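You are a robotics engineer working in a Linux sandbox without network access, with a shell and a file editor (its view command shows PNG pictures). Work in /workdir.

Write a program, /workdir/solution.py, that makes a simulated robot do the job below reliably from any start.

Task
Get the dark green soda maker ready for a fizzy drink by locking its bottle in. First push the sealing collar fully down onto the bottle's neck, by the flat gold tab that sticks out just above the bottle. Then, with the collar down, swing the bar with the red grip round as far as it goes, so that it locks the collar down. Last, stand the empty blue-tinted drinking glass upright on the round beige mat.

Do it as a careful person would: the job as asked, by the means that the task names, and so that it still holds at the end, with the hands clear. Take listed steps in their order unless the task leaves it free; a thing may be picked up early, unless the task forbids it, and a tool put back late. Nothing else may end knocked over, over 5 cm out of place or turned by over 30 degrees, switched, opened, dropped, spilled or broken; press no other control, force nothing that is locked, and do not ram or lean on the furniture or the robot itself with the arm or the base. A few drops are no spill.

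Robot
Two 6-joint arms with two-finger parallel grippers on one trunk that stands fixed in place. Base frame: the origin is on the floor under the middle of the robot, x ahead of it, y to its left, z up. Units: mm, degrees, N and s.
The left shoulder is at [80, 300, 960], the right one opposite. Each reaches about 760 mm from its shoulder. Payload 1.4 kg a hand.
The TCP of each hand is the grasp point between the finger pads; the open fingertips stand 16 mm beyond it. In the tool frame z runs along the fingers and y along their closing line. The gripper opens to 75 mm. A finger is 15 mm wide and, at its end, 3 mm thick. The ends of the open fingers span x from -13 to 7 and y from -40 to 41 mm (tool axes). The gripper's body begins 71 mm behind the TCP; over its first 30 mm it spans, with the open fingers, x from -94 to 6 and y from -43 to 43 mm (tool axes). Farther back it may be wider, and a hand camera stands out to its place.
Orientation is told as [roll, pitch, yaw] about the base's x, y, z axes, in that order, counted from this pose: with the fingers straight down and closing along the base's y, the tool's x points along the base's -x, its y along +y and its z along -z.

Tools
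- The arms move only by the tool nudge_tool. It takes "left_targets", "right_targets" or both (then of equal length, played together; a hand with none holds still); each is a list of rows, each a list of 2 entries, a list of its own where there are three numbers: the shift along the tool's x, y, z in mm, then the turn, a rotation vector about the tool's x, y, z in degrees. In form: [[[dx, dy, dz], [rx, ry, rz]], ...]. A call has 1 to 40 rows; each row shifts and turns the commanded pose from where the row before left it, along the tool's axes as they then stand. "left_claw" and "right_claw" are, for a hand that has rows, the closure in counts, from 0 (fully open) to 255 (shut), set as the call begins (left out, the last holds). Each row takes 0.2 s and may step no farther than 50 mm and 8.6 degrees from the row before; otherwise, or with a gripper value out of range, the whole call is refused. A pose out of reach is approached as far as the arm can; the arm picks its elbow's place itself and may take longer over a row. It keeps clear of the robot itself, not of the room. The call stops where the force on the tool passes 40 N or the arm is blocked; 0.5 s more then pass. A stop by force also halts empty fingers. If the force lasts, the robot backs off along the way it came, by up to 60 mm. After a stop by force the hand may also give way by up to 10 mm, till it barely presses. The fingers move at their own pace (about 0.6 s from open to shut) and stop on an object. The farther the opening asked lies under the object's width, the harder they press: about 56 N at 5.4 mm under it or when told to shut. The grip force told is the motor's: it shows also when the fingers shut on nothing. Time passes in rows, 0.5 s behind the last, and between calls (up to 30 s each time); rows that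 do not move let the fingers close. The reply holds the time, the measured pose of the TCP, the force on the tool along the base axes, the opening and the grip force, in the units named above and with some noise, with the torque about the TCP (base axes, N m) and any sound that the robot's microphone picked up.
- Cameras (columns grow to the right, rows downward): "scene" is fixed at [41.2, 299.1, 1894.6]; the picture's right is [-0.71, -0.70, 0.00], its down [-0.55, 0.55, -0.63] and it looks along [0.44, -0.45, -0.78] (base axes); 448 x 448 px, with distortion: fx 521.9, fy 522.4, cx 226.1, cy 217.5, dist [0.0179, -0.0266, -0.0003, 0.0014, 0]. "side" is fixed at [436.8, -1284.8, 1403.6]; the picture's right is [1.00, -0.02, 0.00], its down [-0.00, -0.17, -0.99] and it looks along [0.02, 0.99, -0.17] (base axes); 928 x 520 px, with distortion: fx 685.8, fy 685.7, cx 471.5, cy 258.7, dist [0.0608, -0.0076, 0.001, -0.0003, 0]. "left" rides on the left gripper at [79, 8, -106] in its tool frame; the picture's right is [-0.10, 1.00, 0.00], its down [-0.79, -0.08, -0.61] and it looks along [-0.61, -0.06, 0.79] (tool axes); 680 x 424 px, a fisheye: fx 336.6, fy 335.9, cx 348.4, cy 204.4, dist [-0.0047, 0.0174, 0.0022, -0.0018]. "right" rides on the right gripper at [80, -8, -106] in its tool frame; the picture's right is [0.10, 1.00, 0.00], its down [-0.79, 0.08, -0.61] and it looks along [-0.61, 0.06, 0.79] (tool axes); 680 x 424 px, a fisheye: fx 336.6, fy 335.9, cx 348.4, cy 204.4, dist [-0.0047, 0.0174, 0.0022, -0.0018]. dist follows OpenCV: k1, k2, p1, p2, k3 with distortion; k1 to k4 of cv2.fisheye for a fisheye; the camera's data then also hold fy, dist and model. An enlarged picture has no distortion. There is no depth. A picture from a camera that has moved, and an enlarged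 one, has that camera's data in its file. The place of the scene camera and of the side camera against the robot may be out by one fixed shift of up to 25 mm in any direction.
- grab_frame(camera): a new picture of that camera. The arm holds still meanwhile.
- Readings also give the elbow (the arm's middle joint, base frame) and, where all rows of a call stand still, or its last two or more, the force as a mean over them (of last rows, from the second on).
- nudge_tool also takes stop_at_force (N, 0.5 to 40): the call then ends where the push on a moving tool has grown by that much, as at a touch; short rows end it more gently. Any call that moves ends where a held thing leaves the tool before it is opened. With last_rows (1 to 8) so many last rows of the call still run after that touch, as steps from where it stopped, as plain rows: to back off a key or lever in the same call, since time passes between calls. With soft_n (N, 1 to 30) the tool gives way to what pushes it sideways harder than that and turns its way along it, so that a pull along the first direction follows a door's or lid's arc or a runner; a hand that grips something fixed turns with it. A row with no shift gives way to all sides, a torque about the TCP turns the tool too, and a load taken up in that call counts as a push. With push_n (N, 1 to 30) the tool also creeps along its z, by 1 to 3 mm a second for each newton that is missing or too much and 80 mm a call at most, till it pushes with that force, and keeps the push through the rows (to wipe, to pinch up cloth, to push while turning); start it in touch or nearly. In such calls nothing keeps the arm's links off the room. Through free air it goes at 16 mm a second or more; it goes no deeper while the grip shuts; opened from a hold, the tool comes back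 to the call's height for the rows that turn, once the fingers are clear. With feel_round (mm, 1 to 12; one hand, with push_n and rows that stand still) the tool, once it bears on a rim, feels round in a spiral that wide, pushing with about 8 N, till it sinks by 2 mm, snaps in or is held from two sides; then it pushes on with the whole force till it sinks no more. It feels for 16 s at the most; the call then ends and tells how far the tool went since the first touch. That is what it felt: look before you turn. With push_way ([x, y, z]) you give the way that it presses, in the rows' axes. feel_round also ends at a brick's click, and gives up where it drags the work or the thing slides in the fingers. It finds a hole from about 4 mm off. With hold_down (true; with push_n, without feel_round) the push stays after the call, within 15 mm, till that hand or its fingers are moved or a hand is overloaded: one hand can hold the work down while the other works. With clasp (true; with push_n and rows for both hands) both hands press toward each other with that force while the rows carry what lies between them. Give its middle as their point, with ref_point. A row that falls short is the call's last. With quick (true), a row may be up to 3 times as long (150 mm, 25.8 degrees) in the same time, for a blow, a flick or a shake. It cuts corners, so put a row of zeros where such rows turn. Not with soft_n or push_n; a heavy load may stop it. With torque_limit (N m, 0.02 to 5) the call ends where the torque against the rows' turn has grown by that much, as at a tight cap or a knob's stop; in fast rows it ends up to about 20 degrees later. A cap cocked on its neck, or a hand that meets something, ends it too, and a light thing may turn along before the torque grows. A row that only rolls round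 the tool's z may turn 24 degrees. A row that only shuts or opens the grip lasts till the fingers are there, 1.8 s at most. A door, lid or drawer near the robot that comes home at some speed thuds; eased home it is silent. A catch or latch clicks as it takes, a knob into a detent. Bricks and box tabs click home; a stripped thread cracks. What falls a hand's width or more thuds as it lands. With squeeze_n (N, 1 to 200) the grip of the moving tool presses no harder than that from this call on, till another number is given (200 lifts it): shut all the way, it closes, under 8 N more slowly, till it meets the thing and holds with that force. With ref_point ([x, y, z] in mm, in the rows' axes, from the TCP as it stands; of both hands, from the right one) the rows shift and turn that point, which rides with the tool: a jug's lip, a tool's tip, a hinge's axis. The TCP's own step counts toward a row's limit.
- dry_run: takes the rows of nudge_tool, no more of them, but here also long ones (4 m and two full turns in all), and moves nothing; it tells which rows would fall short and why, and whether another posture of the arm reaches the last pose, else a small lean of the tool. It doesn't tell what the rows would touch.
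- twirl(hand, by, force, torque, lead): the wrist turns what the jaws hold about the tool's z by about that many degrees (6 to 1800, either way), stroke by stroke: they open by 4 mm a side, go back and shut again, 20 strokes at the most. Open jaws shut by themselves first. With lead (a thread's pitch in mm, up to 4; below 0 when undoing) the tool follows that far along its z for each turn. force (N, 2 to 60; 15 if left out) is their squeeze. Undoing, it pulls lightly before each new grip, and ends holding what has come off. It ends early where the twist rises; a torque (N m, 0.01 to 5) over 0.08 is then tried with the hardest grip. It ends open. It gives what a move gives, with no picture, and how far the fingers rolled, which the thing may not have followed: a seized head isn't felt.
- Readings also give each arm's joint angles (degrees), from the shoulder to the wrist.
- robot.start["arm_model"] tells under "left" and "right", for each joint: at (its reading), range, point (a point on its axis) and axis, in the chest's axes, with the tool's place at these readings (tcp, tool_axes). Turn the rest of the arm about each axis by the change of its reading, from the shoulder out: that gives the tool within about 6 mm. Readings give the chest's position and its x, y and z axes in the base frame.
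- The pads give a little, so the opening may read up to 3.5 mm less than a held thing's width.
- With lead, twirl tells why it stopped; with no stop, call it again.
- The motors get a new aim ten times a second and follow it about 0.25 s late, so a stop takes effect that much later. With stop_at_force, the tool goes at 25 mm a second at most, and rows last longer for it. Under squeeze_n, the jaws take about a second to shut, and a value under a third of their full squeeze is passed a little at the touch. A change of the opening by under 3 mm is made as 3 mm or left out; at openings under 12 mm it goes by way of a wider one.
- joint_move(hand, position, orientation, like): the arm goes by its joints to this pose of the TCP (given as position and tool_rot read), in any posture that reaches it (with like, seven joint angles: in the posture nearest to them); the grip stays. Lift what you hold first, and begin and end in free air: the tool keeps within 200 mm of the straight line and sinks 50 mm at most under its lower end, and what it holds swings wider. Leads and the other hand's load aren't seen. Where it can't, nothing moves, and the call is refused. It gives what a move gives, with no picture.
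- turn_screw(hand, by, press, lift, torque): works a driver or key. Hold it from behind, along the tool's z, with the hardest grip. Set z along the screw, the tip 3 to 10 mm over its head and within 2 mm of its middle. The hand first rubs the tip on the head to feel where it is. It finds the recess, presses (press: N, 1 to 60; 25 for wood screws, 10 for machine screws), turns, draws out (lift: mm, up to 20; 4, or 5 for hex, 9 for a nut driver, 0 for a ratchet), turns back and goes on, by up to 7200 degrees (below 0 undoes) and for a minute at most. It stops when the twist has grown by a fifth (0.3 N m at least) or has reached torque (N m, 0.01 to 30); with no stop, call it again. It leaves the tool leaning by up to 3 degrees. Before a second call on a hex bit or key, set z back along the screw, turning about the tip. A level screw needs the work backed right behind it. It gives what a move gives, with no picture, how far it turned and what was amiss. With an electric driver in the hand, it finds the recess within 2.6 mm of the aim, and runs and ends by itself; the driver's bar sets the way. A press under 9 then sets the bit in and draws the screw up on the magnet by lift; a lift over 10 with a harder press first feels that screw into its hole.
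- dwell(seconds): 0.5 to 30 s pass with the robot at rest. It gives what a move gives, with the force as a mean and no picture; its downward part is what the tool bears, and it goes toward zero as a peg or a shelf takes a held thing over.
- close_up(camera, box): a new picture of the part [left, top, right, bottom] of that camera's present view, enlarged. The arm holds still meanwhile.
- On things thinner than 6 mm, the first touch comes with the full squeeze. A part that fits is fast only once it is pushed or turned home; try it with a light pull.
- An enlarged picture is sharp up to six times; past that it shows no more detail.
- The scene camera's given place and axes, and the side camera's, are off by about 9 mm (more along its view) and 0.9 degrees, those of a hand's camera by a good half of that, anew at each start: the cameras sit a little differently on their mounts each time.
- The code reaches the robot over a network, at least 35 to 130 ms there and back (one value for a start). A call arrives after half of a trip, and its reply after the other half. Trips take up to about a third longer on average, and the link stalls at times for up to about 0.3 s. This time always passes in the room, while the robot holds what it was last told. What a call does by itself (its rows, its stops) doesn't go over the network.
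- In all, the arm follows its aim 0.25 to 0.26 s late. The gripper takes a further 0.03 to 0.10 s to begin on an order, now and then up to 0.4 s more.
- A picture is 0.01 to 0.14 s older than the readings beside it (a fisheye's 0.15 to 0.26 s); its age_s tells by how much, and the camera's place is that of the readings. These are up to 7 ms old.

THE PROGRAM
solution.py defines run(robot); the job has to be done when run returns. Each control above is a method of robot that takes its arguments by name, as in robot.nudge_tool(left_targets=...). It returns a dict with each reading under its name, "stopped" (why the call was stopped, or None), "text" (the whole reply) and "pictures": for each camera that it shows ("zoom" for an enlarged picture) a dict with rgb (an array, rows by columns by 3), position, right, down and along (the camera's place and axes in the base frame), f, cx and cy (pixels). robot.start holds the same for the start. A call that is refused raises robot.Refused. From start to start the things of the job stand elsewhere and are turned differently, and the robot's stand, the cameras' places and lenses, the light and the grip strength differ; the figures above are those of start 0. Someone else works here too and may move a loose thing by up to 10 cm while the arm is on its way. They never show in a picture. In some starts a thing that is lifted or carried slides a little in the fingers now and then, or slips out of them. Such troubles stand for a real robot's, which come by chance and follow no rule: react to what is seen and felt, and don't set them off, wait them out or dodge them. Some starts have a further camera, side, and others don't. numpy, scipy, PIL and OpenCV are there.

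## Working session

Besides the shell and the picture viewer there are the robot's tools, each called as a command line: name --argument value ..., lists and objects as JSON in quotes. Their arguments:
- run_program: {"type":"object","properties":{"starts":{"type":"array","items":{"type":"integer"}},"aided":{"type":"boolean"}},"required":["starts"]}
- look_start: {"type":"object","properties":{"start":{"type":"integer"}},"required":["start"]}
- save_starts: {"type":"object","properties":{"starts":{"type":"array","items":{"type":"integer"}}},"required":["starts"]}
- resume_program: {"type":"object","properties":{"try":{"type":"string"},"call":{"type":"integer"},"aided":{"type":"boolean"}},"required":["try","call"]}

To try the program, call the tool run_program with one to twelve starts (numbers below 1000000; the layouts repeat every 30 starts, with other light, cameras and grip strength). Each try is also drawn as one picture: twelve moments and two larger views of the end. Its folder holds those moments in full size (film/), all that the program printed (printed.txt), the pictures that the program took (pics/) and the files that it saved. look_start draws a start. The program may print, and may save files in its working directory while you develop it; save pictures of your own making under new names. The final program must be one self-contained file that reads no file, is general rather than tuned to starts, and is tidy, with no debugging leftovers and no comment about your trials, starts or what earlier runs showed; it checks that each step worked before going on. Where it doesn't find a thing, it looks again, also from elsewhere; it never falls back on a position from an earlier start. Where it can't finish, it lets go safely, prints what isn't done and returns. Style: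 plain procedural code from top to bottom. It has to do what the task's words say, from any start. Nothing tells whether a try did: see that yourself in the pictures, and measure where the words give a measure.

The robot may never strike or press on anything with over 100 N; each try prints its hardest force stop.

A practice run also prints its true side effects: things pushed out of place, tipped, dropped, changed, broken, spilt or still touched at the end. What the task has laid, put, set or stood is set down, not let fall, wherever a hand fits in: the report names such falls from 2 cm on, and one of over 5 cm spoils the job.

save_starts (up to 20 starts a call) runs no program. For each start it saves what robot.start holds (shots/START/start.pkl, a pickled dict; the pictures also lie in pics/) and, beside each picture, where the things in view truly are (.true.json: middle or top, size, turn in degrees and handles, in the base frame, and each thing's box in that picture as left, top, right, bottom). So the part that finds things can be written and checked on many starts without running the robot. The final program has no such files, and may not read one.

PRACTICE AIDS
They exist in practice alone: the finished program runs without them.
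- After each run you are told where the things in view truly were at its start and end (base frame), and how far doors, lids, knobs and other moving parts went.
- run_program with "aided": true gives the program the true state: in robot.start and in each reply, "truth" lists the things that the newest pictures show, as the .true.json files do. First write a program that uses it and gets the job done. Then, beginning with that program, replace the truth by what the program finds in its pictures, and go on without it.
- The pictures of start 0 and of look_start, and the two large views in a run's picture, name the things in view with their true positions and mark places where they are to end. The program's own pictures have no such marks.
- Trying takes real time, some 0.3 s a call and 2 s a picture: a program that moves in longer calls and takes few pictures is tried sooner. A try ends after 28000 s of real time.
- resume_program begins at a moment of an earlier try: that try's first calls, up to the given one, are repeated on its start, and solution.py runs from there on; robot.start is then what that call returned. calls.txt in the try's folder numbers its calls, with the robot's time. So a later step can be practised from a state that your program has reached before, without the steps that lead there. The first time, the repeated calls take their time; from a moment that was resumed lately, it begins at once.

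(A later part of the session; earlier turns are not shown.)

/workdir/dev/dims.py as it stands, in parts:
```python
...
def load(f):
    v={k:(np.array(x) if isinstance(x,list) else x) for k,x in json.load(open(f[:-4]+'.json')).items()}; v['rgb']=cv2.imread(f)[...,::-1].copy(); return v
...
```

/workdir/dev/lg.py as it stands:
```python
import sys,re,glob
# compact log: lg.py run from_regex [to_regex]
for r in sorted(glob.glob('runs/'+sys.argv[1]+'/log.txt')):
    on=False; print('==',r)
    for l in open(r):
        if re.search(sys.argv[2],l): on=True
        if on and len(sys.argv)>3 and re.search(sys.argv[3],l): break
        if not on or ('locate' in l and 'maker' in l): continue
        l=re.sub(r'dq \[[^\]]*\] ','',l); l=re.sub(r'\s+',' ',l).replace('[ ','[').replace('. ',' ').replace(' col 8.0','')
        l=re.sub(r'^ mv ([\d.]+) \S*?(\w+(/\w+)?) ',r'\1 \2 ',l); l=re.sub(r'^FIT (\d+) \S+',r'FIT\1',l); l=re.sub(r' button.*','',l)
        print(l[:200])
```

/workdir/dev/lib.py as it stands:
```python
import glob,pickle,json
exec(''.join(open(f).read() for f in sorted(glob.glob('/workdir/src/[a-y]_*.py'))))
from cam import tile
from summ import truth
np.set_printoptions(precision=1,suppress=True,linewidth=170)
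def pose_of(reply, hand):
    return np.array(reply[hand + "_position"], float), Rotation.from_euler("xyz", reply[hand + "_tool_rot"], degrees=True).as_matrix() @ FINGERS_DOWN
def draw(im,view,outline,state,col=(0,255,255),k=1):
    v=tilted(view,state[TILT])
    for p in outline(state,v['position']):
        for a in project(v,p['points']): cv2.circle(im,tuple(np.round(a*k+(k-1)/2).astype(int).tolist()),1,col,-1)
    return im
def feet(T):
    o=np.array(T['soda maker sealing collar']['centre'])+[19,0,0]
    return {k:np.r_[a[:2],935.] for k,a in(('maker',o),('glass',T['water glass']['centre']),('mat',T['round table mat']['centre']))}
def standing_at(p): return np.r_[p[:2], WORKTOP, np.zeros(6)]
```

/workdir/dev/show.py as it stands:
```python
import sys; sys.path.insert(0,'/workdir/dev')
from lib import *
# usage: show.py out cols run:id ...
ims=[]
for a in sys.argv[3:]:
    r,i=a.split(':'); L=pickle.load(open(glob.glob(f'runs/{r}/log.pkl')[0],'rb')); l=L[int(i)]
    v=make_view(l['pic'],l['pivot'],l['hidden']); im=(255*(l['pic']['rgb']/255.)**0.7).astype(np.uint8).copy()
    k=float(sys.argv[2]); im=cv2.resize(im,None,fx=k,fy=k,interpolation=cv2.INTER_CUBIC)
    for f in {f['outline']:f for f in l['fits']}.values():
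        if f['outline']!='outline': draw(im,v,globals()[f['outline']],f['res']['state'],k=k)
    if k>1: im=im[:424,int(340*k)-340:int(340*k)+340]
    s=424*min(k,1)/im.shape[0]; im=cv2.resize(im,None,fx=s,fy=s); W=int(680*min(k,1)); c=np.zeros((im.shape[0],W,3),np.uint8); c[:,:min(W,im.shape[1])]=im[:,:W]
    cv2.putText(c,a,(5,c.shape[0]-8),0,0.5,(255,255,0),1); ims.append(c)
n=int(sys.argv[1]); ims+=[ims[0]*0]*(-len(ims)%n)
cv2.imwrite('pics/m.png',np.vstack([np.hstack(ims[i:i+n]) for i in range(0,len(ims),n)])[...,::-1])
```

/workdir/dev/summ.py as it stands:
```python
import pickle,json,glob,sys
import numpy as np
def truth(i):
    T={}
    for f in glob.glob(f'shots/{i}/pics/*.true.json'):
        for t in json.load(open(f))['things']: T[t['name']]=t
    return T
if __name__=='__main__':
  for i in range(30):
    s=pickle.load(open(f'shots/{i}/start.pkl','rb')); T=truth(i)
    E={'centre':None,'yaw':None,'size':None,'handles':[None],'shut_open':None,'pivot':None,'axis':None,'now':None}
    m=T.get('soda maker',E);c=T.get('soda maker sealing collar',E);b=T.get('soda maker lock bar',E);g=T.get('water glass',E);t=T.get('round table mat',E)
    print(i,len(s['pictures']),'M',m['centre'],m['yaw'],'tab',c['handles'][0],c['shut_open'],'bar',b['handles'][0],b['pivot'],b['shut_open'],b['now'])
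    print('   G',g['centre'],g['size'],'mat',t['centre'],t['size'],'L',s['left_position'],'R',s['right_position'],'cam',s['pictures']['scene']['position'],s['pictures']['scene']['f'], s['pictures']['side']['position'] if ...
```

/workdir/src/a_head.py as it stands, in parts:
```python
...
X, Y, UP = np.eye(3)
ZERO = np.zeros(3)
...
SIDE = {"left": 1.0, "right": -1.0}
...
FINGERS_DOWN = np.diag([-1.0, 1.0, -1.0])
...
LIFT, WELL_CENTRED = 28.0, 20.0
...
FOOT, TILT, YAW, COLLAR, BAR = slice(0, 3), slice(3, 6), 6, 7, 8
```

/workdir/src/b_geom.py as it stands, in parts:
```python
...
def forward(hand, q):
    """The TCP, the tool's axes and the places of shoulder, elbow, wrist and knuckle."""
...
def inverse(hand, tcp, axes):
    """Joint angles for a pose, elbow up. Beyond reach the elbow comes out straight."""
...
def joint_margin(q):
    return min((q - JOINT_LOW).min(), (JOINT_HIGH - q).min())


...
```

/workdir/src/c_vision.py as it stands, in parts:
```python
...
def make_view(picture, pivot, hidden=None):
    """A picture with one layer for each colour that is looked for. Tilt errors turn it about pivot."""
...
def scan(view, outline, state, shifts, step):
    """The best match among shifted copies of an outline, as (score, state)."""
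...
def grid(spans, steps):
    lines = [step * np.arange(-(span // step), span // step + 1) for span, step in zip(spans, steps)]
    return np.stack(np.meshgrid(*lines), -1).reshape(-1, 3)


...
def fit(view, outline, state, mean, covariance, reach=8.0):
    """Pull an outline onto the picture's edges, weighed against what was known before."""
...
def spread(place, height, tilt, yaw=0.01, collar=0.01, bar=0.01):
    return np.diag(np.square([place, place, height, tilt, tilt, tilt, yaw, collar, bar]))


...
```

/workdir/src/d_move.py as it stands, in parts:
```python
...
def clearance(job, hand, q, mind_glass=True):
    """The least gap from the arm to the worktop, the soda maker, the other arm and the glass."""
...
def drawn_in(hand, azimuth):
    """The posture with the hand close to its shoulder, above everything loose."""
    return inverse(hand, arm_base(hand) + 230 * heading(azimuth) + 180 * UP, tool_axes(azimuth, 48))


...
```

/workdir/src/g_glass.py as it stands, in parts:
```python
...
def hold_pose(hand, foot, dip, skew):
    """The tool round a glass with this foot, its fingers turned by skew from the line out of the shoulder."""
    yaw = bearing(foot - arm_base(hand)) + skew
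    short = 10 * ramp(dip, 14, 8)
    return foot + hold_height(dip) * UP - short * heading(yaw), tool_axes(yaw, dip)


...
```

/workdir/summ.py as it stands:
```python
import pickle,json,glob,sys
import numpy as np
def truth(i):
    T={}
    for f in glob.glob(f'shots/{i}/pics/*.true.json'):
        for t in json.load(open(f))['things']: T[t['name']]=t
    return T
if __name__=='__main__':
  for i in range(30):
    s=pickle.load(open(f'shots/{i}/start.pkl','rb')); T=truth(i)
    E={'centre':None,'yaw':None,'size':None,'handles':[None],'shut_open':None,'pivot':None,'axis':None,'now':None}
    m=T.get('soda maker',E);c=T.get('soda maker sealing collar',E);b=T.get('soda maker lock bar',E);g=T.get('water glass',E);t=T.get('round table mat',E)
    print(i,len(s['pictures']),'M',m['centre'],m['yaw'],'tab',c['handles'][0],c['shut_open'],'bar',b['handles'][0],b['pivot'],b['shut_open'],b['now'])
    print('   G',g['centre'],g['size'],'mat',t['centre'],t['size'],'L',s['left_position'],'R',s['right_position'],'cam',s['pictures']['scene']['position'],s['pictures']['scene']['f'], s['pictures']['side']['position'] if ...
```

```bash
cd /workdir && python3 dev/lg.py '014_start2' 'mat_o' | head -60; python3 dev/lg.py '014_start25' 'mat_o' | head -30; python3 dev/lg.py '014_start1' 'mat_o' | head -36
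```

```text
== runs/014_start2/log.txt
FIT19 mat_o [487.1 -36.8 936.1 0 0 0 0 0 0 ] q 1.00 mat 100/100 
FIT21 glass [486.2 309.6 935 -0 -0 -0 0 0 0 ] q 0.40 rim 39/39 bottom 0/0 walls 0/0 
FIT22 glass [759.7 194.5 934.9 -0 0 0 0 0 0 ] q 0.26 rim 12/100 bottom 20/100 walls 58/100 
FIT24 glass [489 322.6 933.7 0 -0 0 0 0 0 ] q 0.91 rim 100/100 bottom 100/100 walls 62/100 
94.3 sight_glass/travel l [357.2 319.3 1098.1] F [-1 0 2] w 75.0 piv [668.0, 178.0] G [504 315.] t0 z935.0 
FIT25 glass [508.5 310.1 944.4 0.7 4.3 -3.2 0 0 0 ] q 0.93 rim 100/100 bottom 100/100 walls 70/100 
97.0 take_glass/travel l [433.3 309.5 1038.3] F [3 2 3] w 75.0 piv [668.0, 178.0] G [504 315.] t0 z935.0 
FIT26 glass [502.6 310.8 949.5 1.1 5.9 -3.3 0 0 0 ] q 0.72 rim 62/100 bottom 95/100 walls 66/100 
98.9 take_glass/slide l [449.6 309.3 1029 ] F [-2 0 -2] w 75.0 piv [668.0, 178.0] G [504 315.] t0 z935.0 
100.0 slide/settle l [456.2 309.8 1033.4] F [-1 1 1] w 75.0 piv [668.0, 178.0] G [504 315.] t0 z935.0 
FIT27 glass [504.1 313.7 950.8 1.7 4.6 -2.8 0 0 0 ] q 0.73 rim 60/89 bottom 100/100 walls 41/79 
101.4 take_glass/slide l [467.7 311.9 1044.6] F [-4 -1 -2] w 75.0 piv [668.0, 178.0] G [504 315.] t0 z935.0 
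104.1 take_glass/slide l [500.1 313.8 1019.3] F [-4 0 0] w 75.0 piv [668.0, 178.0] G [505 315.] t0 z935.0 
106.2 take_glass/grip l [501.4 313.4 1020.2] F [-4 0 1] w 69.7 piv [668.0, 178.0] G [506 314.] t1 z935.0 
108.5 move_glass/slide l [502.7 313.8 1041.8] F [0 0 -5] w 69.7 piv [668.0, 178.0] G [507 314.] t1 z955.0 
110.0 slide/settle l [502.5 313.6 1054.5] F [3 0 -1] w 70.6 piv [668.0, 178.0] G [507 315.] t0 z935.0 
111.0 slide/settle l [502.3 313 1053.4] F [-2 1 0] w 70.3 piv [668.0, 178.0] G [507 315.] t0 z935.0 
116.0 bring_to_goal/carry l [444 1.6 1054.9] F [-2 2 -2] w 70.3 piv [668.0, 178.0] G [454 12.] t1 z935.0 
117.5 bring_to_goal/check_mat l [444.9 2 1066.4] F [-3 3 -5] w 70.3 piv [668.0, 178.0] G [448 15.] t7 z943.0 
FIT28 mat_o [508.7 -77.5 945.8 5.6 6.5 -2.3 0 0 0 ] q 0.69 mat 34/36 
119.1 bring_to_goal/check_mat l [443.9 -0.2 1055.3] F [3 -2 2] w 70.3 piv [668.0, 178.0] G [453 10.] t1 z934.0 
120.6 bring_to_goal/carry l [462.4 -40.2 1055.7] F [-3 4 -4] w 70.3 piv [668.0, 178.0] G [472 -29.] t2 z934.0 
122.2 bring_to_goal/check_mat l [462.2 -40 1068.6] F [-4 4 -6] w 70.3 piv [668.0, 178.0] G [466 -25.] t8 z944.0 
FIT29 mat_o [536.1 -104.9 940.4 8.2 6.3 -2.2 0 0 0 ] q 0.61 mat 30/33 
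124.1 bring_to_goal/check_mat l [465 -41.4 1056.2] F [3 -4 1] w 70.3 piv [668.0, 178.0] G [473 -31.] t3 z934.0 
127.3 bring_to_goal/slide l [535.5 -101.3 1057.5] F [-6 6 -5] w 70.0 piv [668.0, 178.0] G [523 -73.] t30 z927.0 
128.4 slide/settle l [537.3 -105.3 1056.2] F [-4 4 -2] w 70.3 piv [668.0, 178.0] G [524 -75.] t32 z927.0 
129.4 slide/settle l [537.4 -106.6 1052.7] F [-2 3 -1] w 70.0 piv [668.0, 178.0] G [523 -75.] t34 z924.0 
131.3 set_down/slide l [541.9 -113.1 1043.2] F [3 -4 1] w 70.0 piv [668.0, 178.0] G [527 -79.] t44 z919.0 
132.9 set_down/slide l [540.8 -113.3 1040.7] F [-1 0 1] w 70.0 piv [668.0, 178.0] G [527 -79.] t45 z919.0 
134.0 set_down/let_go l [541 -115.1 1040.9] F [-1 0 0] w 70.0 piv [668.0, 178.0] G [528 -79.] t46 z919.0 
135.7 let_go/grip l [541.1 -114.8 1040.9] F [-3 3 -2] w 75.0 piv [668.0, 178.0] G [539 -97.] t87 z919.0 
138.5 back_out/slide l [487.2 -68.7 1078.6] F [5 -4 4] w 75.0 piv [668.0, 178.0] G [539 -97.] t87 z919.0 
141.0 sight_glass/travel l [437.2 -22.6 1097.7] F [0 0 2] w 75.0 piv [668.0, 178.0] G [539 -97.] t87 z919.0 
FIT30 glass [533.9 -110.9 940.8 5.2 7.3 -2 0 0 0 ] q 0.50 rim 41/100 bottom 45/100 walls 70/100 
FIT30 glass [557.8 -120.8 920.9 5 -0.6 -2.5 0 0 0 ] q 0.40 rim 33/100 bottom 45/100 walls 45/100 
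143.1 sight_glass/travel l [394.4 14.7 1133.2] F [4 -4 4] w 75.0 piv [668.0, 178.0] G [539 -97.] t87 z919.0 
FIT31 glass [519.3 -89.4 923.8 5.5 4.4 -2.8 0 0 0 ] q 0.34 rim 39/100 bottom 4/100 walls 54/100 
FIT31 glass [513 -81.4 924.1 6.5 5.1 -2.6 0 0 0 ] q 0.36 rim 39/100 bottom 4/100 walls 62/100 
147.1 draw_in/travel l [287.2 338.8 1138.8] F [2 1 3] w 75.0 piv [668.0, 178.0] G [539 -97.] t87 z919.0 
FIT32 maker [614.8 195.4 935.8 0 0 -0 0.2 5 39.8] q 0.92 head 84/100 tab 96/100 grip 100/100
FIT32 maker [662.2 194.8 935 0 -0 -0 0 5 39.8] q 0.38 head 50/100 tab 46/100 grip 0/100
FIT32 maker [379 245.6 935.4 0 0 0 2 5 39.8] q 0.29 head 48/91 tab 23/80 grip 0/100
FIT33 maker [614.6 196 935.5 -0 0 -0 -2.1 5 39.8] q 0.93 head 89/100 tab 88/100 grip 100/100
FIT33 maker [503.5 -178.9 931.1 0 -0 0 -7.8 5 39.8] q 0.40 head 21/100 tab 88/100 grip 0/100
FIT33 maker [536.8 -188.1 934.2 0 -0 0 -2 5 39.8] q 0.37 head 5/100 tab 94/100 grip 0/100
FIT34 mat_o [558.3 -133.1 935.8 0 0 0 0 0 0 ] q 1.00 mat 62/62 
FIT35 glass [509.8 -105.2 935 -0 -0 0 0 0 0 ] q 0.36 rim 41/100 bottom 12/100 walls 50/100 
FIT37 glass [510 -104.7 935.1 -0 0 0 0 0 0 ] q 0.33 rim 35/100 bottom 8/100 walls 54/100 
FIT38 glass [533 -122.5 935.1 -0 0 0 0 0 0 ] q 0.26 rim 16/100 bottom 25/100 walls 45/100 
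FIT39 glass [535.2 -163.8 933.9 0 -0 0 0 0 0 ] q 0.28 rim 29/100 bottom 16/100 walls 37/100 
FIT41 glass [665 -301 935.4 -0 0 0 0 0 0 ] q 0.38 rim 50/100 bottom 0/0 walls 0/66 
FIT42 glass [737.8 332.7 934.2 0 -0 -0 0 0 0 ] q 0.38 rim 39/100 bottom 0/100 walls 70/100 
153.0 search_by_hand/travel l [234.3 254.3 1151.2] F [1 2 1] w 75.0 piv [668.0, 178.0] G [539 -97.] t87 z919.0 
FIT43 glass [573.5 200.3 936.4 3.6 8.1 -2.8 0 0 0 ] q 0.40 rim 41/100 bottom 33/100 walls 41/100 
FIT43 glass [524.7 -779.2 936.4 5.1 7.5 -2.5 0 0 0 ] q 0.46 rim 52/100 bottom 66/100 walls 12/100 
FIT43 glass [457.1 -610 935.6 3.8 10 -2.6 0 0 0 ] q 0.36 rim 43/100 bottom 20/100 walls 37/100 
FIT43 glass [479 -717.5 935.3 4.9 10.8 -2.6 0 0 0 ] q 0.40 rim 41/100 bottom 54/100 walls 20/100 
FIT43 glass [471.7 -671.2 935.3 5.3 11.3 -1.9 0 0 0 ] q 0.34 rim 39/100 bottom 50/100 walls 8/100 
== runs/014_start25/log.txt
FIT19 mat_o [589.1 -363.3 937.4 -0 0 -0 0 0 0 ] q 1.00 mat 87/87 
FIT21 glass [788 27.3 935.3 -0 0 0 0 0 0 ] q 0.82 rim 100/100 bottom 0/0 walls 4/50 
97.2 view_maker/travel l [537 -84.8 1215.3] F [4 -4 5] w 74.9 piv [718.0, -172.0] G [766 27.] t0 z935.0 
FIT22 maker [665.3 -160 967.8 3.8 5.8 -1.5 -0.9 6.6 40 ] q 0.96 head 76/81 tab 96/100 grip 95/100 foot 0/0 
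100.0 sight_glass/travel l [634.2 62.6 1098.6] F [-1 1 1] w 74.9 piv [718.0, -172.0] G [766 27.] t0 z935.0 
FIT23 glass [775.1 16.8 964.2 1.9 7.4 -1.1 0 0 0 ] q 0.90 rim 81/100 bottom 100/100 walls 95/100 
103.0 take_glass/travel l [688.8 42.2 1086.1] F [0 0 1] w 74.9 piv [718.0, -172.0] G [713 -40.] t0 z935.0 
FIT24 glass [777.3 16.6 964.3 2.2 7.4 -0.9 0 0 0 ] q 0.16 rim 22/100 bottom 0/0 walls 0/79 
105.0 back_out/slide l [648 52.5 1075.1] F [6 -2 0] w 74.9 piv [718.0, -172.0] G [713 -40.] t0 z935.0 
107.9 sight_glass/travel l [649.2 59.1 1096.3] F [-10 4 -5] w 74.9 piv [718.0, -172.0] G [713 -40.] t0 z935.0 
FIT25 glass [775 -4.4 953.1 6.4 9.6 0.8 0 0 0 ] q 0.18 rim 31/100 bottom 8/100 walls 0/100 
FIT25 glass [724.5 -56.9 969.3 0.5 6.7 -0.6 0 0 0 ] q 0.92 rim 93/100 bottom 100/100 walls 79/100 
112.6 draw_in/travel l [287.4 339.8 1138.8] F [1 0 2] w 74.9 piv [718.0, -172.0] G [713 -40.] t0 z935.0 
113.7 draw_in/travel r [288.6 -341.5 1137.3] F [0 1 -3] w 74.9 piv [718.0, -172.0] G [713 -40.] t0 z935.0 
== runs/014_start1/log.txt
FIT19 mat_o [681.3 -68.8 933.6 0 -0 0 0 0 0 ] q 1.00 mat 100/100 
FIT21 glass [551.3 229.9 933.9 0 -0 0 0 0 0 ] q 0.88 rim 100/100 bottom 100/100 walls 50/100 
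96.5 view_maker/travel l [456.5 139.9 1214.5] F [-2 2 -4] w 75.0 piv [668.0, 79.0] G [557 234.] t0 z935.0 
FIT22 maker [623.7 99.2 944.9 1.2 2.9 1.8 -1.1 5.9 40.1] q 1.00 head 71/71 tab 100/100 grip 100/100
98.9 sight_glass/travel l [422.5 244.7 1093.8] F [4 0 2] w 75.0 piv [668.0, 79.0] G [557 234.] t0 z935.0 
FIT23 glass [561.3 231.2 941.1 0.9 2.6 1.3 0 0 0 ] q 0.92 rim 100/100 bottom 100/100 walls 66/100 
101.5 take_glass/travel l [484.3 238.3 1034 ] F [1 0 3] w 75.0 piv [668.0, 79.0] G [557 234.] t0 z935.0 
FIT24 glass [557.1 234.4 944.6 0.3 4.1 2.1 0 0 0 ] q 0.86 rim 91/100 bottom 100/100 walls 62/100 
103.2 take_glass/slide l [502.5 237 1024.1] F [-5 1 -1] w 75.0 piv [668.0, 79.0] G [557 234.] t0 z935.0 
104.2 slide/settle l [510.2 241.4 1027.1] F [-3 0 -2] w 75.0 piv [668.0, 79.0] G [557 234.] t0 z935.0 
FIT25 glass [558.6 235.4 944.3 0.8 3.7 2.3 0 0 0 ] q 0.79 rim 0/0 bottom 100/100 walls 58/100 
106.2 back_out/slide l [479.8 243.3 1050 ] F [4 0 2] w 75.0 piv [668.0, 79.0] G [557 234.] t0 z935.0 
108.4 sight_glass/travel l [425.6 250.4 1093 ] F [-5 1 -6] w 75.0 piv [668.0, 79.0] G [557 234.] t0 z935.0 
FIT26 glass [560.8 231.2 941.5 0.8 2.5 2.3 0 0 0 ] q 0.95 rim 100/100 bottom 100/100 walls 79/100 
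111.0 take_glass/travel l [484.2 239.4 1029.9] F [3 0 0] w 75.0 piv [668.0, 79.0] G [557 234.] t0 z935.0 
FIT27 glass [563.7 234.3 942.8 1.3 3 3.3 0 0 0 ] q 0.42 rim 0/97 bottom 100/100 walls 66/100 
113.1 back_out/slide l [453.2 242 1053.9] F [3 0 1] w 75.0 piv [668.0, 79.0] G [557 234.] t0 z935.0 
115.4 sight_glass/travel l [429 246.4 1094.8] F [-2 0 -2] w 75.0 piv [668.0, 79.0] G [557 234.] t0 z935.0 
FIT28 glass [561.6 231.8 940.9 0.8 2.5 2.2 0 0 0 ] q 0.94 rim 100/100 bottom 100/100 walls 75/100 
118.0 take_glass/travel l [485.5 238.7 1028.1] F [3 -1 2] w 75.0 piv [668.0, 79.0] G [557 234.] t0 z935.0 
FIT29 glass [565.1 237.2 942.2 1.5 3.1 3.9 0 0 0 ] q 0.49 rim 2/79 bottom 100/100 walls 70/100 
119.9 back_out/slide l [455 241.4 1052.1] F [3 -1 1] w 75.0 piv [668.0, 79.0] G [557 234.] t0 z935.0 
122.1 sight_glass/travel l [429.9 246.4 1093.8] F [-4 1 -3] w 75.0 piv [668.0, 79.0] G [557 234.] t0 z935.0 
FIT30 glass [561.2 231.5 940.5 0.8 2.6 2.2 0 0 0 ] q 0.94 rim 100/100 bottom 100/100 walls 75/100 
124.7 take_glass/travel l [485 238.5 1028 ] F [4 -1 2] w 75.0 piv [668.0, 79.0] G [557 234.] t0 z935.0 
FIT31 glass [564.2 236.8 942.9 1.3 3.1 3.8 0 0 0 ] q 0.51 rim 0/60 bottom 100/100 walls 62/100 
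126.5 back_out/slide l [454.6 241.8 1051.7] F [1 -1 0] w 75.0 piv [668.0, 79.0] G [557 234.] t0 z935.0 
129.3 draw_in/travel l [288.1 338.1 1137.9] F [0 -2 -5] w 75.0 piv [668.0, 79.0] G [557 234.] t0 z935.0 
FIT32 maker [623.8 99.2 935.5 0 -0 0 -0.7 5.9 40.1] q 0.85 head 88/100 tab 46/100 grip 100/100
FIT32 maker [490 -92.6 934.7 0 -0 -0 0.1 5.9 40.1] q 0.24 head 55/100 tab 0/100 grip 0/100
FIT32 maker [610.1 -474.4 934.9 0 -0 -0 -3.8 5.9 40.1] q 0.17 head 15/72 tab 33/100 grip 0/100
FIT33 maker [624.2 100.3 938 -0.1 0.1 -0 -1.2 5.9 40.1] q 0.87 head 95/100 tab 45/100 grip 100/100
FIT33 maker [523.8 70.5 935.6 -0 0 -0 15.3 5.9 40.1] q 0.25 head 24/100 tab 53/100 grip 0/100
FIT33 maker [664.3 107.2 935.2 0 0 0 5 5.9 40.1] q 0.33 head 29/100 tab 33/100 grip 0/100
FIT34 mat_o [680.2 -68.3 933.6 0 -0 -0 0 0 0 ] q 1.00 mat 100/100 Traceback (most recent call last):
  File "/workdir/dev/lg.py", line 11, in <module>
    print(l[:200])
    ~~~~~^^^^^^^^^
BrokenPipeError: [Errno 32] Broken pipe
```

```bash
cd /workdir && python3 dev/lg.py '014_start4' 'mat_o' | head -40; cat > dev/t14.py <<'EOF'
import sys,time; sys.path.insert(0,'/workdir/dev')
exec(open('dev/lib.py').read())
job={'soda maker':np.array([665.3,-160,935,0,0,0,-0.9,6.6,40]),'glass':standing_at([724.5,-56.9]),'mat':standing_at([575,-357]),'reply':{}}
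for h in SIDE:
    p,R,_=forward(h,drawn_in(h,10*SIDE[h])); job['reply'][h+'_position']=p; job['reply'][h+'_tool_rot']=Rotation.from_matrix(R@FINGERS_DOWN).as_euler('xyz',degrees=True)
for hand in SIDE:
  for dip in (16,13,10,8,6,3):
    o=[]
    for skew in (0,12,-12,25,40):
        tcp, axes = hold_pose(hand, job['glass'][FOOT], dip, skew)
        P = [inverse(hand, tcp + shift, axes) for shift in (ZERO, LIFT * UP, -70 * axes[:, 2])]
        o.append(' '.join('%d/%d'%(joint_margin(q),clearance(job,hand,q,False)) for q in P))
    print(hand,dip,' | '.join(o))
EOF
python3 dev/t14.py; rm -f pics/m.png; python3 dev/show.py 2 1 014_start2:28 014_start1:27 014_start25:24 014_start25:25
```

```text
== runs/014_start4/log.txt
FIT19 mat_o [642.2 -115.2 936 -0 0 0 0 0 0 ] q 1.00 mat 100/100 
FIT21 glass [636.2 189.3 934.7 0 0 0 0 0 0 ] q 0.67 rim 97/100 bottom 50/100 walls 20/100 
91.1 view_maker/travel l [431.1 100.8 1213.1] F [-3 3 -6] w 75.0 piv [618.0, 28.0] G [618 189.] t0 z935.0 
FIT22 outli [-0.5 -4.4 1.1 -0 0 0 ] q 0.85 1 69/100 -1 100/100 
FIT23 maker [582.8 55.2 924.1 3.8 -3.5 -0 0.2 6.2 39.6] q 0.98 head 85/87 tab 96/100 grip 100/100
93.6 sight_glass/travel l [499.4 216.6 1098 ] F [0 -2 2] w 75.0 piv [618.0, 28.0] G [618 189.] t0 z935.0 
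FIT24 glass [625.7 192.2 926 3.6 -2.8 -1.6 0 0 0 ] q 0.93 rim 100/100 bottom 100/100 walls 70/100 
96.3 take_glass/travel l [551.7 204.6 1010.6] F [5 -2 1] w 75.0 piv [618.0, 28.0] G [618 189.] t0 z935.0 
FIT25 glass [625.4 187.1 927.7 4.2 -2.7 -3 0 0 0 ] q 0.86 rim 79/100 bottom 100/100 walls 87/100 
98.0 take_glass/slide l [576.7 197.5 1010.3] F [-5 1 -2] w 75.0 piv [618.0, 28.0] G [618 189.] t0 z935.0 
FIT26 glass [624.7 185.5 927.4 4.2 -2.7 -3.4 0 0 0 ] q 0.86 rim 85/97 bottom 100/100 walls 62/91 
99.2 take_glass/slide l [590.1 193.5 1021.5] F [-5 1 -2] w 75.0 piv [618.0, 28.0] G [618 189.] t0 z935.0 
101.8 take_glass/slide l [621.8 188.7 999.1] F [-6 2 0] w 75.0 piv [618.0, 28.0] G [623 188.] t0 z935.0 
102.7 slide/settle l [626.2 187.1 997.4] F [-2 0 1] w 75.0 piv [618.0, 28.0] G [624 188.] t0 z935.0 
104.7 take_glass/grip l [626.1 184.2 996.7] F [-5 2 1] w 70.8 piv [618.0, 28.0] G [623 186.] t3 z934.0 
107.0 move_glass/slide l [626.2 184.1 1022.5] F [-5 0 -4] w 70.8 piv [618.0, 28.0] G [624 185.] t3 z958.0 
115.1 bring_to_goal/carry l [419.2 51.4 1023.5] F [4 -3 0] w 70.8 piv [618.0, 28.0] G [417 47.] t4 z960.0 
117.0 set_down/slide l [418.4 50.4 1007.6] F [-1 0 0] w 70.8 piv [618.0, 28.0] G [417 48.] t3 z944.0 
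118.5 set_down/slide l [415.3 52.6 996.8] F [-2 3 -2] w 70.8 piv [618.0, 28.0] G [414 50.] t4 z934.0 
119.7 set_down/slide l [416.9 51 996.4] F [0 0 3] w 70.8 piv [618.0, 28.0] G [415 49.] t4 z934.0 
120.9 set_down/slide l [421.2 48.8 996.1] F [1 -1 3] w 70.8 piv [618.0, 28.0] G [418 46.] t4 z934.0 
121.8 set_down/let_go l [420.1 47.6 996.2] F [2 -1 2] w 70.8 piv [618.0, 28.0] G [418 46.] t4 z934.0 
123.2 let_go/grip l [420.2 47.8 996 ] F [1 1 1] w 75.0 piv [618.0, 28.0] G [418 47.] t2 z934.0 
125.9 back_out/slide l [366.5 85.9 1044.6] F [2 -1 2] w 75.0 piv [618.0, 28.0] G [416 52.] t0 z935.0 
128.3 sight_glass/travel l [313.7 125.3 1093.8] F [-2 1 -3] w 75.0 piv [618.0, 28.0] G [416 52.] t0 z935.0 
FIT27 glass [418.5 50 926.4 2.1 -4.2 -4.3 0 0 0 ] q 0.92 rim 100/100 bottom 100/100 walls 66/100 
130.9 draw_in/travel l [290.4 337 1138.9] F [1 -1 -2] w 75.0 piv [618.0, 28.0] G [416 52.] t0 z935.0 
FIT28 maker [582.6 56.1 937.2 -0 0 0 0.4 6.2 39.6] q 0.88 head 79/100 tab 86/100 grip 100/100
FIT28 maker [684 61.4 935.5 -0 0 -0 3.7 6.2 39.6] q 0.34 head 31/100 tab 46/100 grip 0/100
FIT28 maker [312.4 113.2 934.9 0 -0 -0 8.2 6.2 39.6] q 0.20 head 6/100 tab 6/100 grip 50/100
FIT29 maker [582.8 52 935.1 -0 0 -0 -1.8 6.2 39.6] q 0.83 head 89/100 tab 57/100 grip 100/100
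FIT29 maker [466.7 -428.7 937 -0 0 0 3.8 6.2 39.6] q 0.30 head 13/100 tab 94/100 grip 0/100
FIT29 maker [554.5 -672.4 935.7 -0 0 0 -3.5 6.2 39.6] q 0.29 head 5/100 tab 55/100 grip 0/100
FIT30 mat_o [633.9 -109.7 935.9 -0 0 0 0 0 0 ] q 1.00 mat 100/100 
FIT31 glass [465.8 85.1 935.2 -0 0 0 0 0 0 ] q 0.04 rim 4/60 bottom 0/0 walls 0/4 
FIT33 glass [810.9 400.2 935.1 -0 0 -0 0 0 0 ] q 0.22 rim 29/100 bottom 20/100 walls 8/100 
FIT34 glass [836.4 200.2 934.8 0 -0 0 0 0 0 ] q 0.31 rim 18/100 bottom 0/100 walls 87/100 
FIT35 glass [418.2 55.1 934 0 0 -0 0 0 0 ] q 0.96 rim 95/100 bottom 95/100 walls 95/100 
136.7 view_maker/travel r [432.9 -17.5 1217 ] F [-2 -2 -4] w 74.7 piv [618.0, 28.0] G [416 52.] t0 z935.0 
left 16 0/15 0/36 38/43 | 0/14 0/35 33/35 | 0/14 0/37 33/43 | 0/10 0/33 6/19 | 0/2 0/23 0/28
left 13 0/16 0/34 45/38 | 0/15 0/31 41/36 | 0/15 0/35 41/38 | 0/11 0/28 24/20 | 0/3 0/25 0/23
left 10 0/14 0/32 53/28 | 0/13 0/27 49/28 | 0/13 0/35 49/28 | 0/8 0/22 36/22 | 0/1 0/23 0/14
left 8 11/11 0/31 58/21 | 0/11 0/24 54/21 | 0/11 0/35 54/21 | 0/7 0/18 42/21 | 0/0 0/22 0/8
left 6 19/7 0/30 60/15 | 11/7 0/21 57/15 | 11/7 0/34 57/15 | 0/4 0/15 45/15 | 0/-2 0/20 0/3
left 3 26/1 17/29 61/5 | 21/1 8/19 61/5 | 21/1 8/29 61/5 | 0/0 0/11 49/5 | 0/-6 0/15 14/0
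right 16 29/-10 18/-10 60/-23 | 25/-21 10/-23 57/-48 | 25/-6 10/-6 57/1 | 0/-40 0/-37 46/-35 | 0/-53 0/-45 5/-30
right 13 36/-11 28/-11 65/-20 | 33/-24 24/-28 62/-44 | 33/-7 24/-7 62/2 | 19/-42 0/-36 52/-36 | 0/-58 0/-43 23/-27
right 10 44/-13 38/-13 70/-17 | 41/-28 35/-37 69/-40 | 41/-9 35/-9 69/5 | 31/-43 22/-42 52/-35 | 0/-65 0/-42 33/-21
right 8 49/-16 44/-16 65/-15 | 46/-30 41/-39 67/-40 | 46/-10 41/-10 67/5 | 37/-42 30/-39 51/-36 | 0/-68 0/-45 32/-17
right 6 51/-16 47/-16 61/-15 | 49/-30 44/-34 62/-39 | 49/-10 44/-10 62/6 | 40/-41 34/-40 51/-37 | 10/-68 0/-44 32/-16
right 3 55/-17 50/-17 54/-14 | 52/-30 48/-30 55/-39 | 52/-10 48/-10 55/5 | 44/-42 39/-42 51/-37 | 20/-65 6/-52 31/-14
```

View /workdir/pics/m.png

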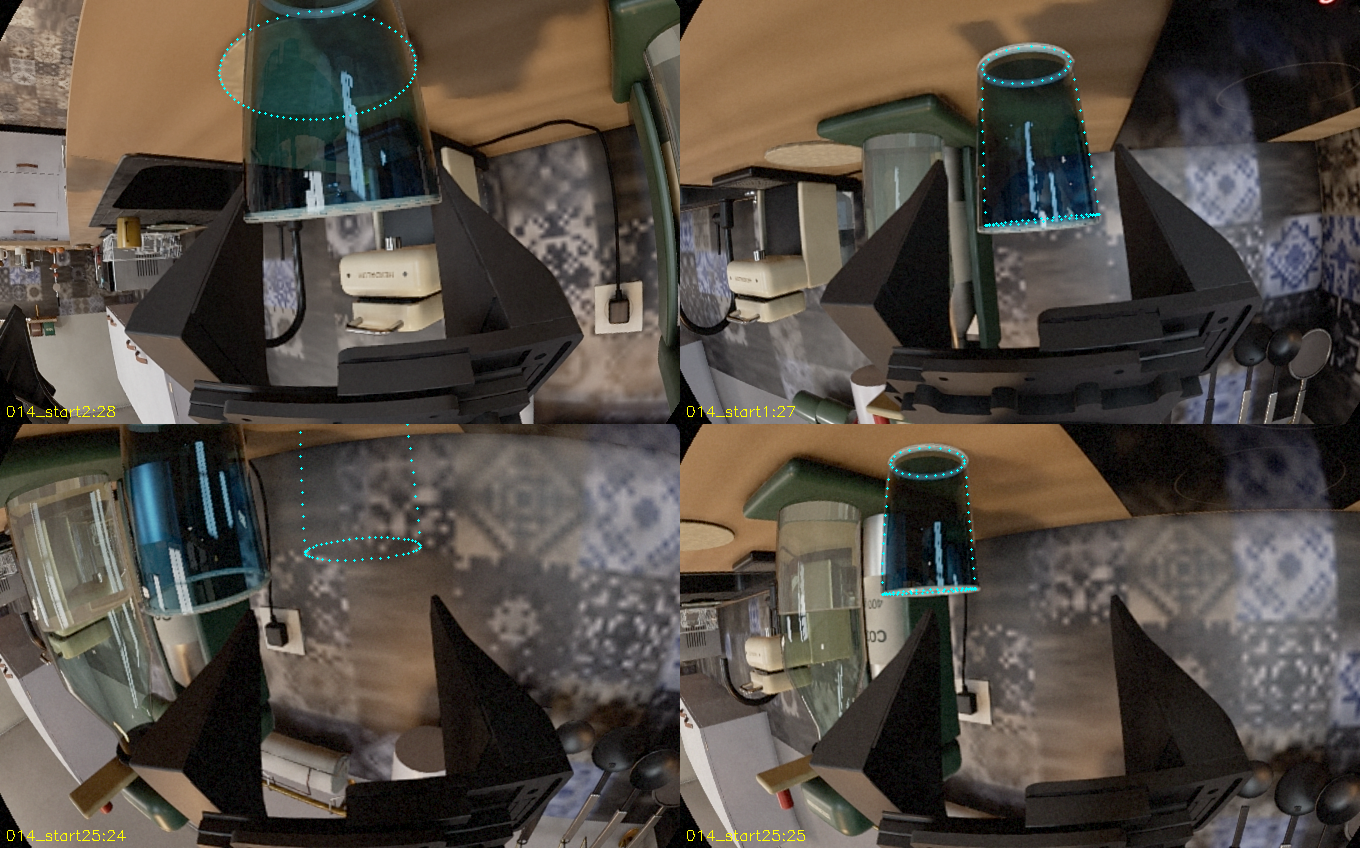

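```bash
cd /workdir && python3 dev/lg.py '014_start4' '^ mv 136.7' | head -40; grep -E "carry|set_down|check_mat|move_glass|settle" runs/014_start2/log.txt | tail -16 | cut -c1-120; cat > dev/t15.py <<'EOF'
import sys,time; sys.path.insert(0,'/workdir/dev')
exec(open('dev/lib.py').read())
for a in sys.argv[1:]:
    r,i=a.split(':'); L=pickle.load(open(f'runs/{r}/log.pkl','rb')); l=L[int(i)]
    tl=[f['res']['state'][TILT] for k in L[:int(i)] for f in k['fits'] if f['outline']=='glass_outline' and k['pic']['rgb'].shape[1]==680][-1]
    v=make_view(l['pic'],l['pivot'],l['hidden']); tcp=l['pivot']
    st=np.r_[tcp-80*UP,tl,ZERO]; cov=spread(8,18,3)
    t=time.time(); s=scan(v,glass_outline,st,grid((9,9,28),(3,3,2)),2)
    g=fit(v,glass_outline,s[1],st,cov,8)
    print(a,'%.2f'%s[0],s[1][:3]-tcp,g['state'][:3]-tcp,tl,g['state'][TILT],'q%.2f'%g['quality'],' '.join('%d/%d'%(100*g['matched'][k],100*g['shown'][k]) for k in g['shown']),'%.2f'%(time.time()-t))
EOF
python3 dev/t15.py 014_start2:28 014_start2:29 013_start0:28 013_start3:28 013_start3:43 013_start3:49
```

```text
== runs/014_start4/log.txt
136.7 view_maker/travel r [432.9 -17.5 1217 ] F [-2 -2 -4] w 74.7 piv [618.0, 28.0] G [416 52.] t0 z935.0 
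FIT36 maker [584 46 924.2 0.5 -1.9 -1.1 0.3 6.4 40.7] q 0.96 head 86/90 tab 93/100 grip 100/100
138.9 sight_glass/travel r [330.1 -41.4 1096.1] F [4 2 3] w 74.7 piv [618.0, 28.0] G [416 52.] t0 z935.0 
FIT37 glass [422.6 49.5 927.5 0.7 -2.6 -0.8 0 0 0 ] q 0.94 rim 100/100 bottom 95/100 walls 79/100 
141.6 take_glass/travel r [369.5 -2.3 1017.8] F [2 2 3] w 74.7 piv [618.0, 28.0] G [416 52.] t0 z935.0 
FIT38 glass [423.6 50 928.3 0.6 -2.4 -0.9 0 0 0 ] q 0.86 rim 77/100 bottom 100/100 walls 91/100 
143.2 take_glass/slide r [386.5 14 1008.8] F [-4 -2 -2] w 74.7 piv [618.0, 28.0] G [416 52.] t0 z935.0 
144.2 slide/settle r [389.6 17.7 1013.1] F [-2 -1 0] w 74.7 piv [618.0, 28.0] G [416 52.] t0 z935.0 
FIT39 glass [424.1 49 928.1 0.6 -2.3 -1.1 0 0 0 ] q 0.88 rim 81/100 bottom 100/100 walls 83/91 
145.4 take_glass/slide r [398.7 25.5 1022.4] F [-4 -1 -2] w 74.7 piv [618.0, 28.0] G [416 52.] t0 z935.0 
148.0 take_glass/slide r [420 45.6 996.6] F [-4 -3 0] w 74.7 piv [618.0, 28.0] G [416 52.] t0 z935.0 
149.9 take_glass/grip r [420.9 45.5 996.8] F [-4 -2 0] w 70.8 piv [618.0, 28.0] G [417 52.] t0 z935.0 
152.1 move_glass/slide r [421.2 45.5 1016.7] F [0 0 -4] w 70.8 piv [618.0, 28.0] G [417 52.] t1 z953.0 
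153.0 slide/settle r [421.5 45.6 1025.2] F [0 1 -4] w 70.8 piv [618.0, 28.0] G [417 52.] t0 z962.0 
156.6 bring_to_goal/carry r [577.6 -137.8 1030 ] F [-8 -1 -5] w 70.8 piv [618.0, 28.0] G [575 -133.] t1 z968.0 
158.2 bring_to_goal/check_mat r [577.2 -137.7 1042.2] F [-6 -2 -4] w 70.8 piv [618.0, 28.0] G [574 -133.] t5 z976.0 
FIT40 mat_o [624.6 -114.8 929.1 0.4 -2.4 -1.3 0 0 0 ] q 0.78 mat 38/38 
159.8 bring_to_goal/check_mat r [579.4 -137.5 1020.7] F [6 2 0] w 70.8 piv [618.0, 28.0] G [577 -133.] t1 z958.0 
161.7 bring_to_goal/slide r [624.9 -118.2 1031.1] F [-8 -3 -4] w 70.8 piv [618.0, 28.0] G [624 -116.] t1 z969.0 
162.7 slide/settle r [624.9 -114.7 1025.3] F [-7 -3 -4] w 70.8 piv [618.0, 28.0] G [623 -112.] t0 z963.0 
164.4 set_down/slide r [625.1 -116.3 1003 ] F [3 1 -1] w 70.8 piv [618.0, 28.0] G [623 -112.] t0 z941.0 
166.0 set_down/slide r [624.9 -116.1 1001.6] F [-2 -1 0] w 70.8 piv [618.0, 28.0] G [623 -113.] t0 z940.0 
166.9 set_down/let_go r [625.2 -117 1001.6] F [-2 0 -1] w 70.8 piv [618.0, 28.0] G [623 -113.] t0 z940.0 
168.1 let_go/grip r [625.1 -116.7 1001.6] F [0 0 0] w 75.0 piv [618.0, 28.0] G [623 -112.] t0 z940.0 
170.8 back_out/slide r [563.3 -138.4 1049.2] F [5 2 2] w 75.0 piv [618.0, 28.0] G [623 -112.] t0 z940.0 
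173.0 sight_glass/travel r [501 -157.4 1099.4] F [-8 -2 -7] w 75.0 piv [618.0, 28.0] G [623 -112.] t0 z940.0 
FIT41 glass [628.9 -114.8 933.7 -0.2 -2.4 -1.1 0 0 0 ] q 0.98 rim 100/100 bottom 100/100 walls 91/100 
FIT42 mat_o [620.5 -115.4 928.4 0.1 -2.1 -1.2 0 0 0 ] q 1.00 mat 66/66 
175.9 draw_in/travel r [289.9 -340.6 1143.3] F [2 0 3] w 75.0 piv [618.0, 28.0] G [623 -112.] t0 z940.0 
 mv 100.0 /take_glass/slide/settle l [ 456.2  309.8 1033.4] dq [ 0.   0.4 -0.3 -0.6 -0.   0. ] F [-1  1  1] w 75.0  piv 
 mv 108.5 e_glass/move_glass/slide l [ 502.7  313.8 1041.8] dq [-0.1 -1.3 -1.3 -1.5  0.1 -0. ] F [ 0  0 -5] w 69.7  piv 
 mv 110.0 /move_glass/slide/settle l [ 502.5  313.6 1054.5] dq [-0.1 -1.  -0.7 -1.6  0.1 -0.1] F [ 3  0 -1] w 70.6  piv 
 mv 111.0 /move_glass/slide/settle l [ 502.3  313.  1053.4] dq [ 0.  -0.8 -0.1 -1.7 -0.1  0. ] F [-2  1  0] w 70.3  piv 
 mv 116.0 lass/bring_to_goal/carry l [ 444.     1.6 1054.9] dq [-0.3 -0.2 -1.  -0.8 -0.3 -0.1] F [-2  2 -2] w 70.3  piv 
 mv 117.5 /bring_to_goal/check_mat l [ 444.9    2.  1066.4] dq [-0.2 -0.1 -1.4 -0.9  0.3 -0.2] F [-3  3 -5] w 70.3  piv 
 mv 119.1 /bring_to_goal/check_mat l [ 443.9   -0.2 1055.3] dq [-0.2 -0.7 -0.1 -1.7 -0.1 -0.1] F [ 3 -2  2] w 70.3  piv 
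 mv 120.6 lass/bring_to_goal/carry l [ 462.4  -40.2 1055.7] dq [ 0.4 -0.  -1.  -1.3 -0.8  0.2] F [-3  4 -4] w 70.3  piv 
 mv 122.2 /bring_to_goal/check_mat l [ 462.2  -40.  1068.6] dq [-0.   0.2 -1.7 -0.8  0.2 -0.2] F [-4  4 -6] w 70.3  piv 
 mv 124.1 /bring_to_goal/check_mat l [ 465.   -41.4 1056.2] dq [ 0.1 -0.7 -0.1 -1.7 -0.3  0.3] F [ 3 -4  1] w 70.3  piv 
 mv 128.4 ing_to_goal/slide/settle l [ 537.3 -105.3 1056.2] dq [-0.3  0.9 -1.4 -1.4  0.1 -0.1] F [-4  4 -2] w 70.3  piv 
 mv 129.4 ing_to_goal/slide/settle l [ 537.4 -106.6 1052.7] dq [-0.2  0.9 -1.  -0.9 -0.1 -0.2] F [-2  3 -1] w 70.0  piv 
 mv 131.3 ove_glass/set_down/slide l [ 541.9 -113.1 1043.2] dq [ 0.2 -0.6  0.3 -0.1 -0.1  0.2] F [ 3 -4  1] w 70.0  piv 
 mv 132.9 ove_glass/set_down/slide l [ 540.8 -113.3 1040.7] dq [ 0.3  0.8 -0.2  2.8 -0.   0.2] F [-1  0  1] w 70.0  piv 
 mv 134.0 ve_glass/set_down/let_go l [ 541.  -115.1 1040.9] dq [ 0.1  0.2 -0.6  0.9 -0.   0. ] F [-1  0  0] w 70.0  piv 
 mv 135.7 ass/set_down/let_go/grip l [ 541.1 -114.8 1040.9] dq [ 0.1  0.1 -0.4  0.7  0.   0. ] F [-3  3 -2] w 75.0  piv 
014_start2:28 0.39 [   0.   -6. -104.] [  -0.7   -0.3 -100.5] [ 1.7  4.6 -2.8] [ 0.4 -1.5 -2.8] q0.96 60/60 20/20 70/79 0.02
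014_start2:29 0.34 [   3.   -9. -102.] [  -0.8   -0.2 -100. ] [ 1.7  4.6 -2.8] [ 0.1 -1.8 -2.8] q0.94 58/60 20/20 75/83 0.02
013_start0:28 0.20 [  -6.   -9. -104.] [  -3.7   -7.5 -103. ] [ 0.5 -2.4  0.3] [ 4.7 -1.4  0.3] q0.24 18/68 0/33 25/87 0.02
013_start3:28 0.19 [  9.  -9. -64.] [ 11.3  -9.4 -61.6] [-0.  -3.4 -3.1] [-0.4 -3.9 -3.1] q0.87 33/37 87/100 33/41 0.02
013_start3:43 0.18 [  9.   3. -66.] [ 16.8   3.3 -63.1] [ 0.7 -2.1  1.3] [ 0.6 -2.8  1.3] q0.88 22/31 100/100 33/41 0.02
013_start3:49 0.15 [  9.   9. -86.] [ 15.2   6.7 -85. ] [ 0.7 -2.1  1.3] [ 3.3 -3.6  1.3] q0.42 31/66 12/62 37/70 0.02
```

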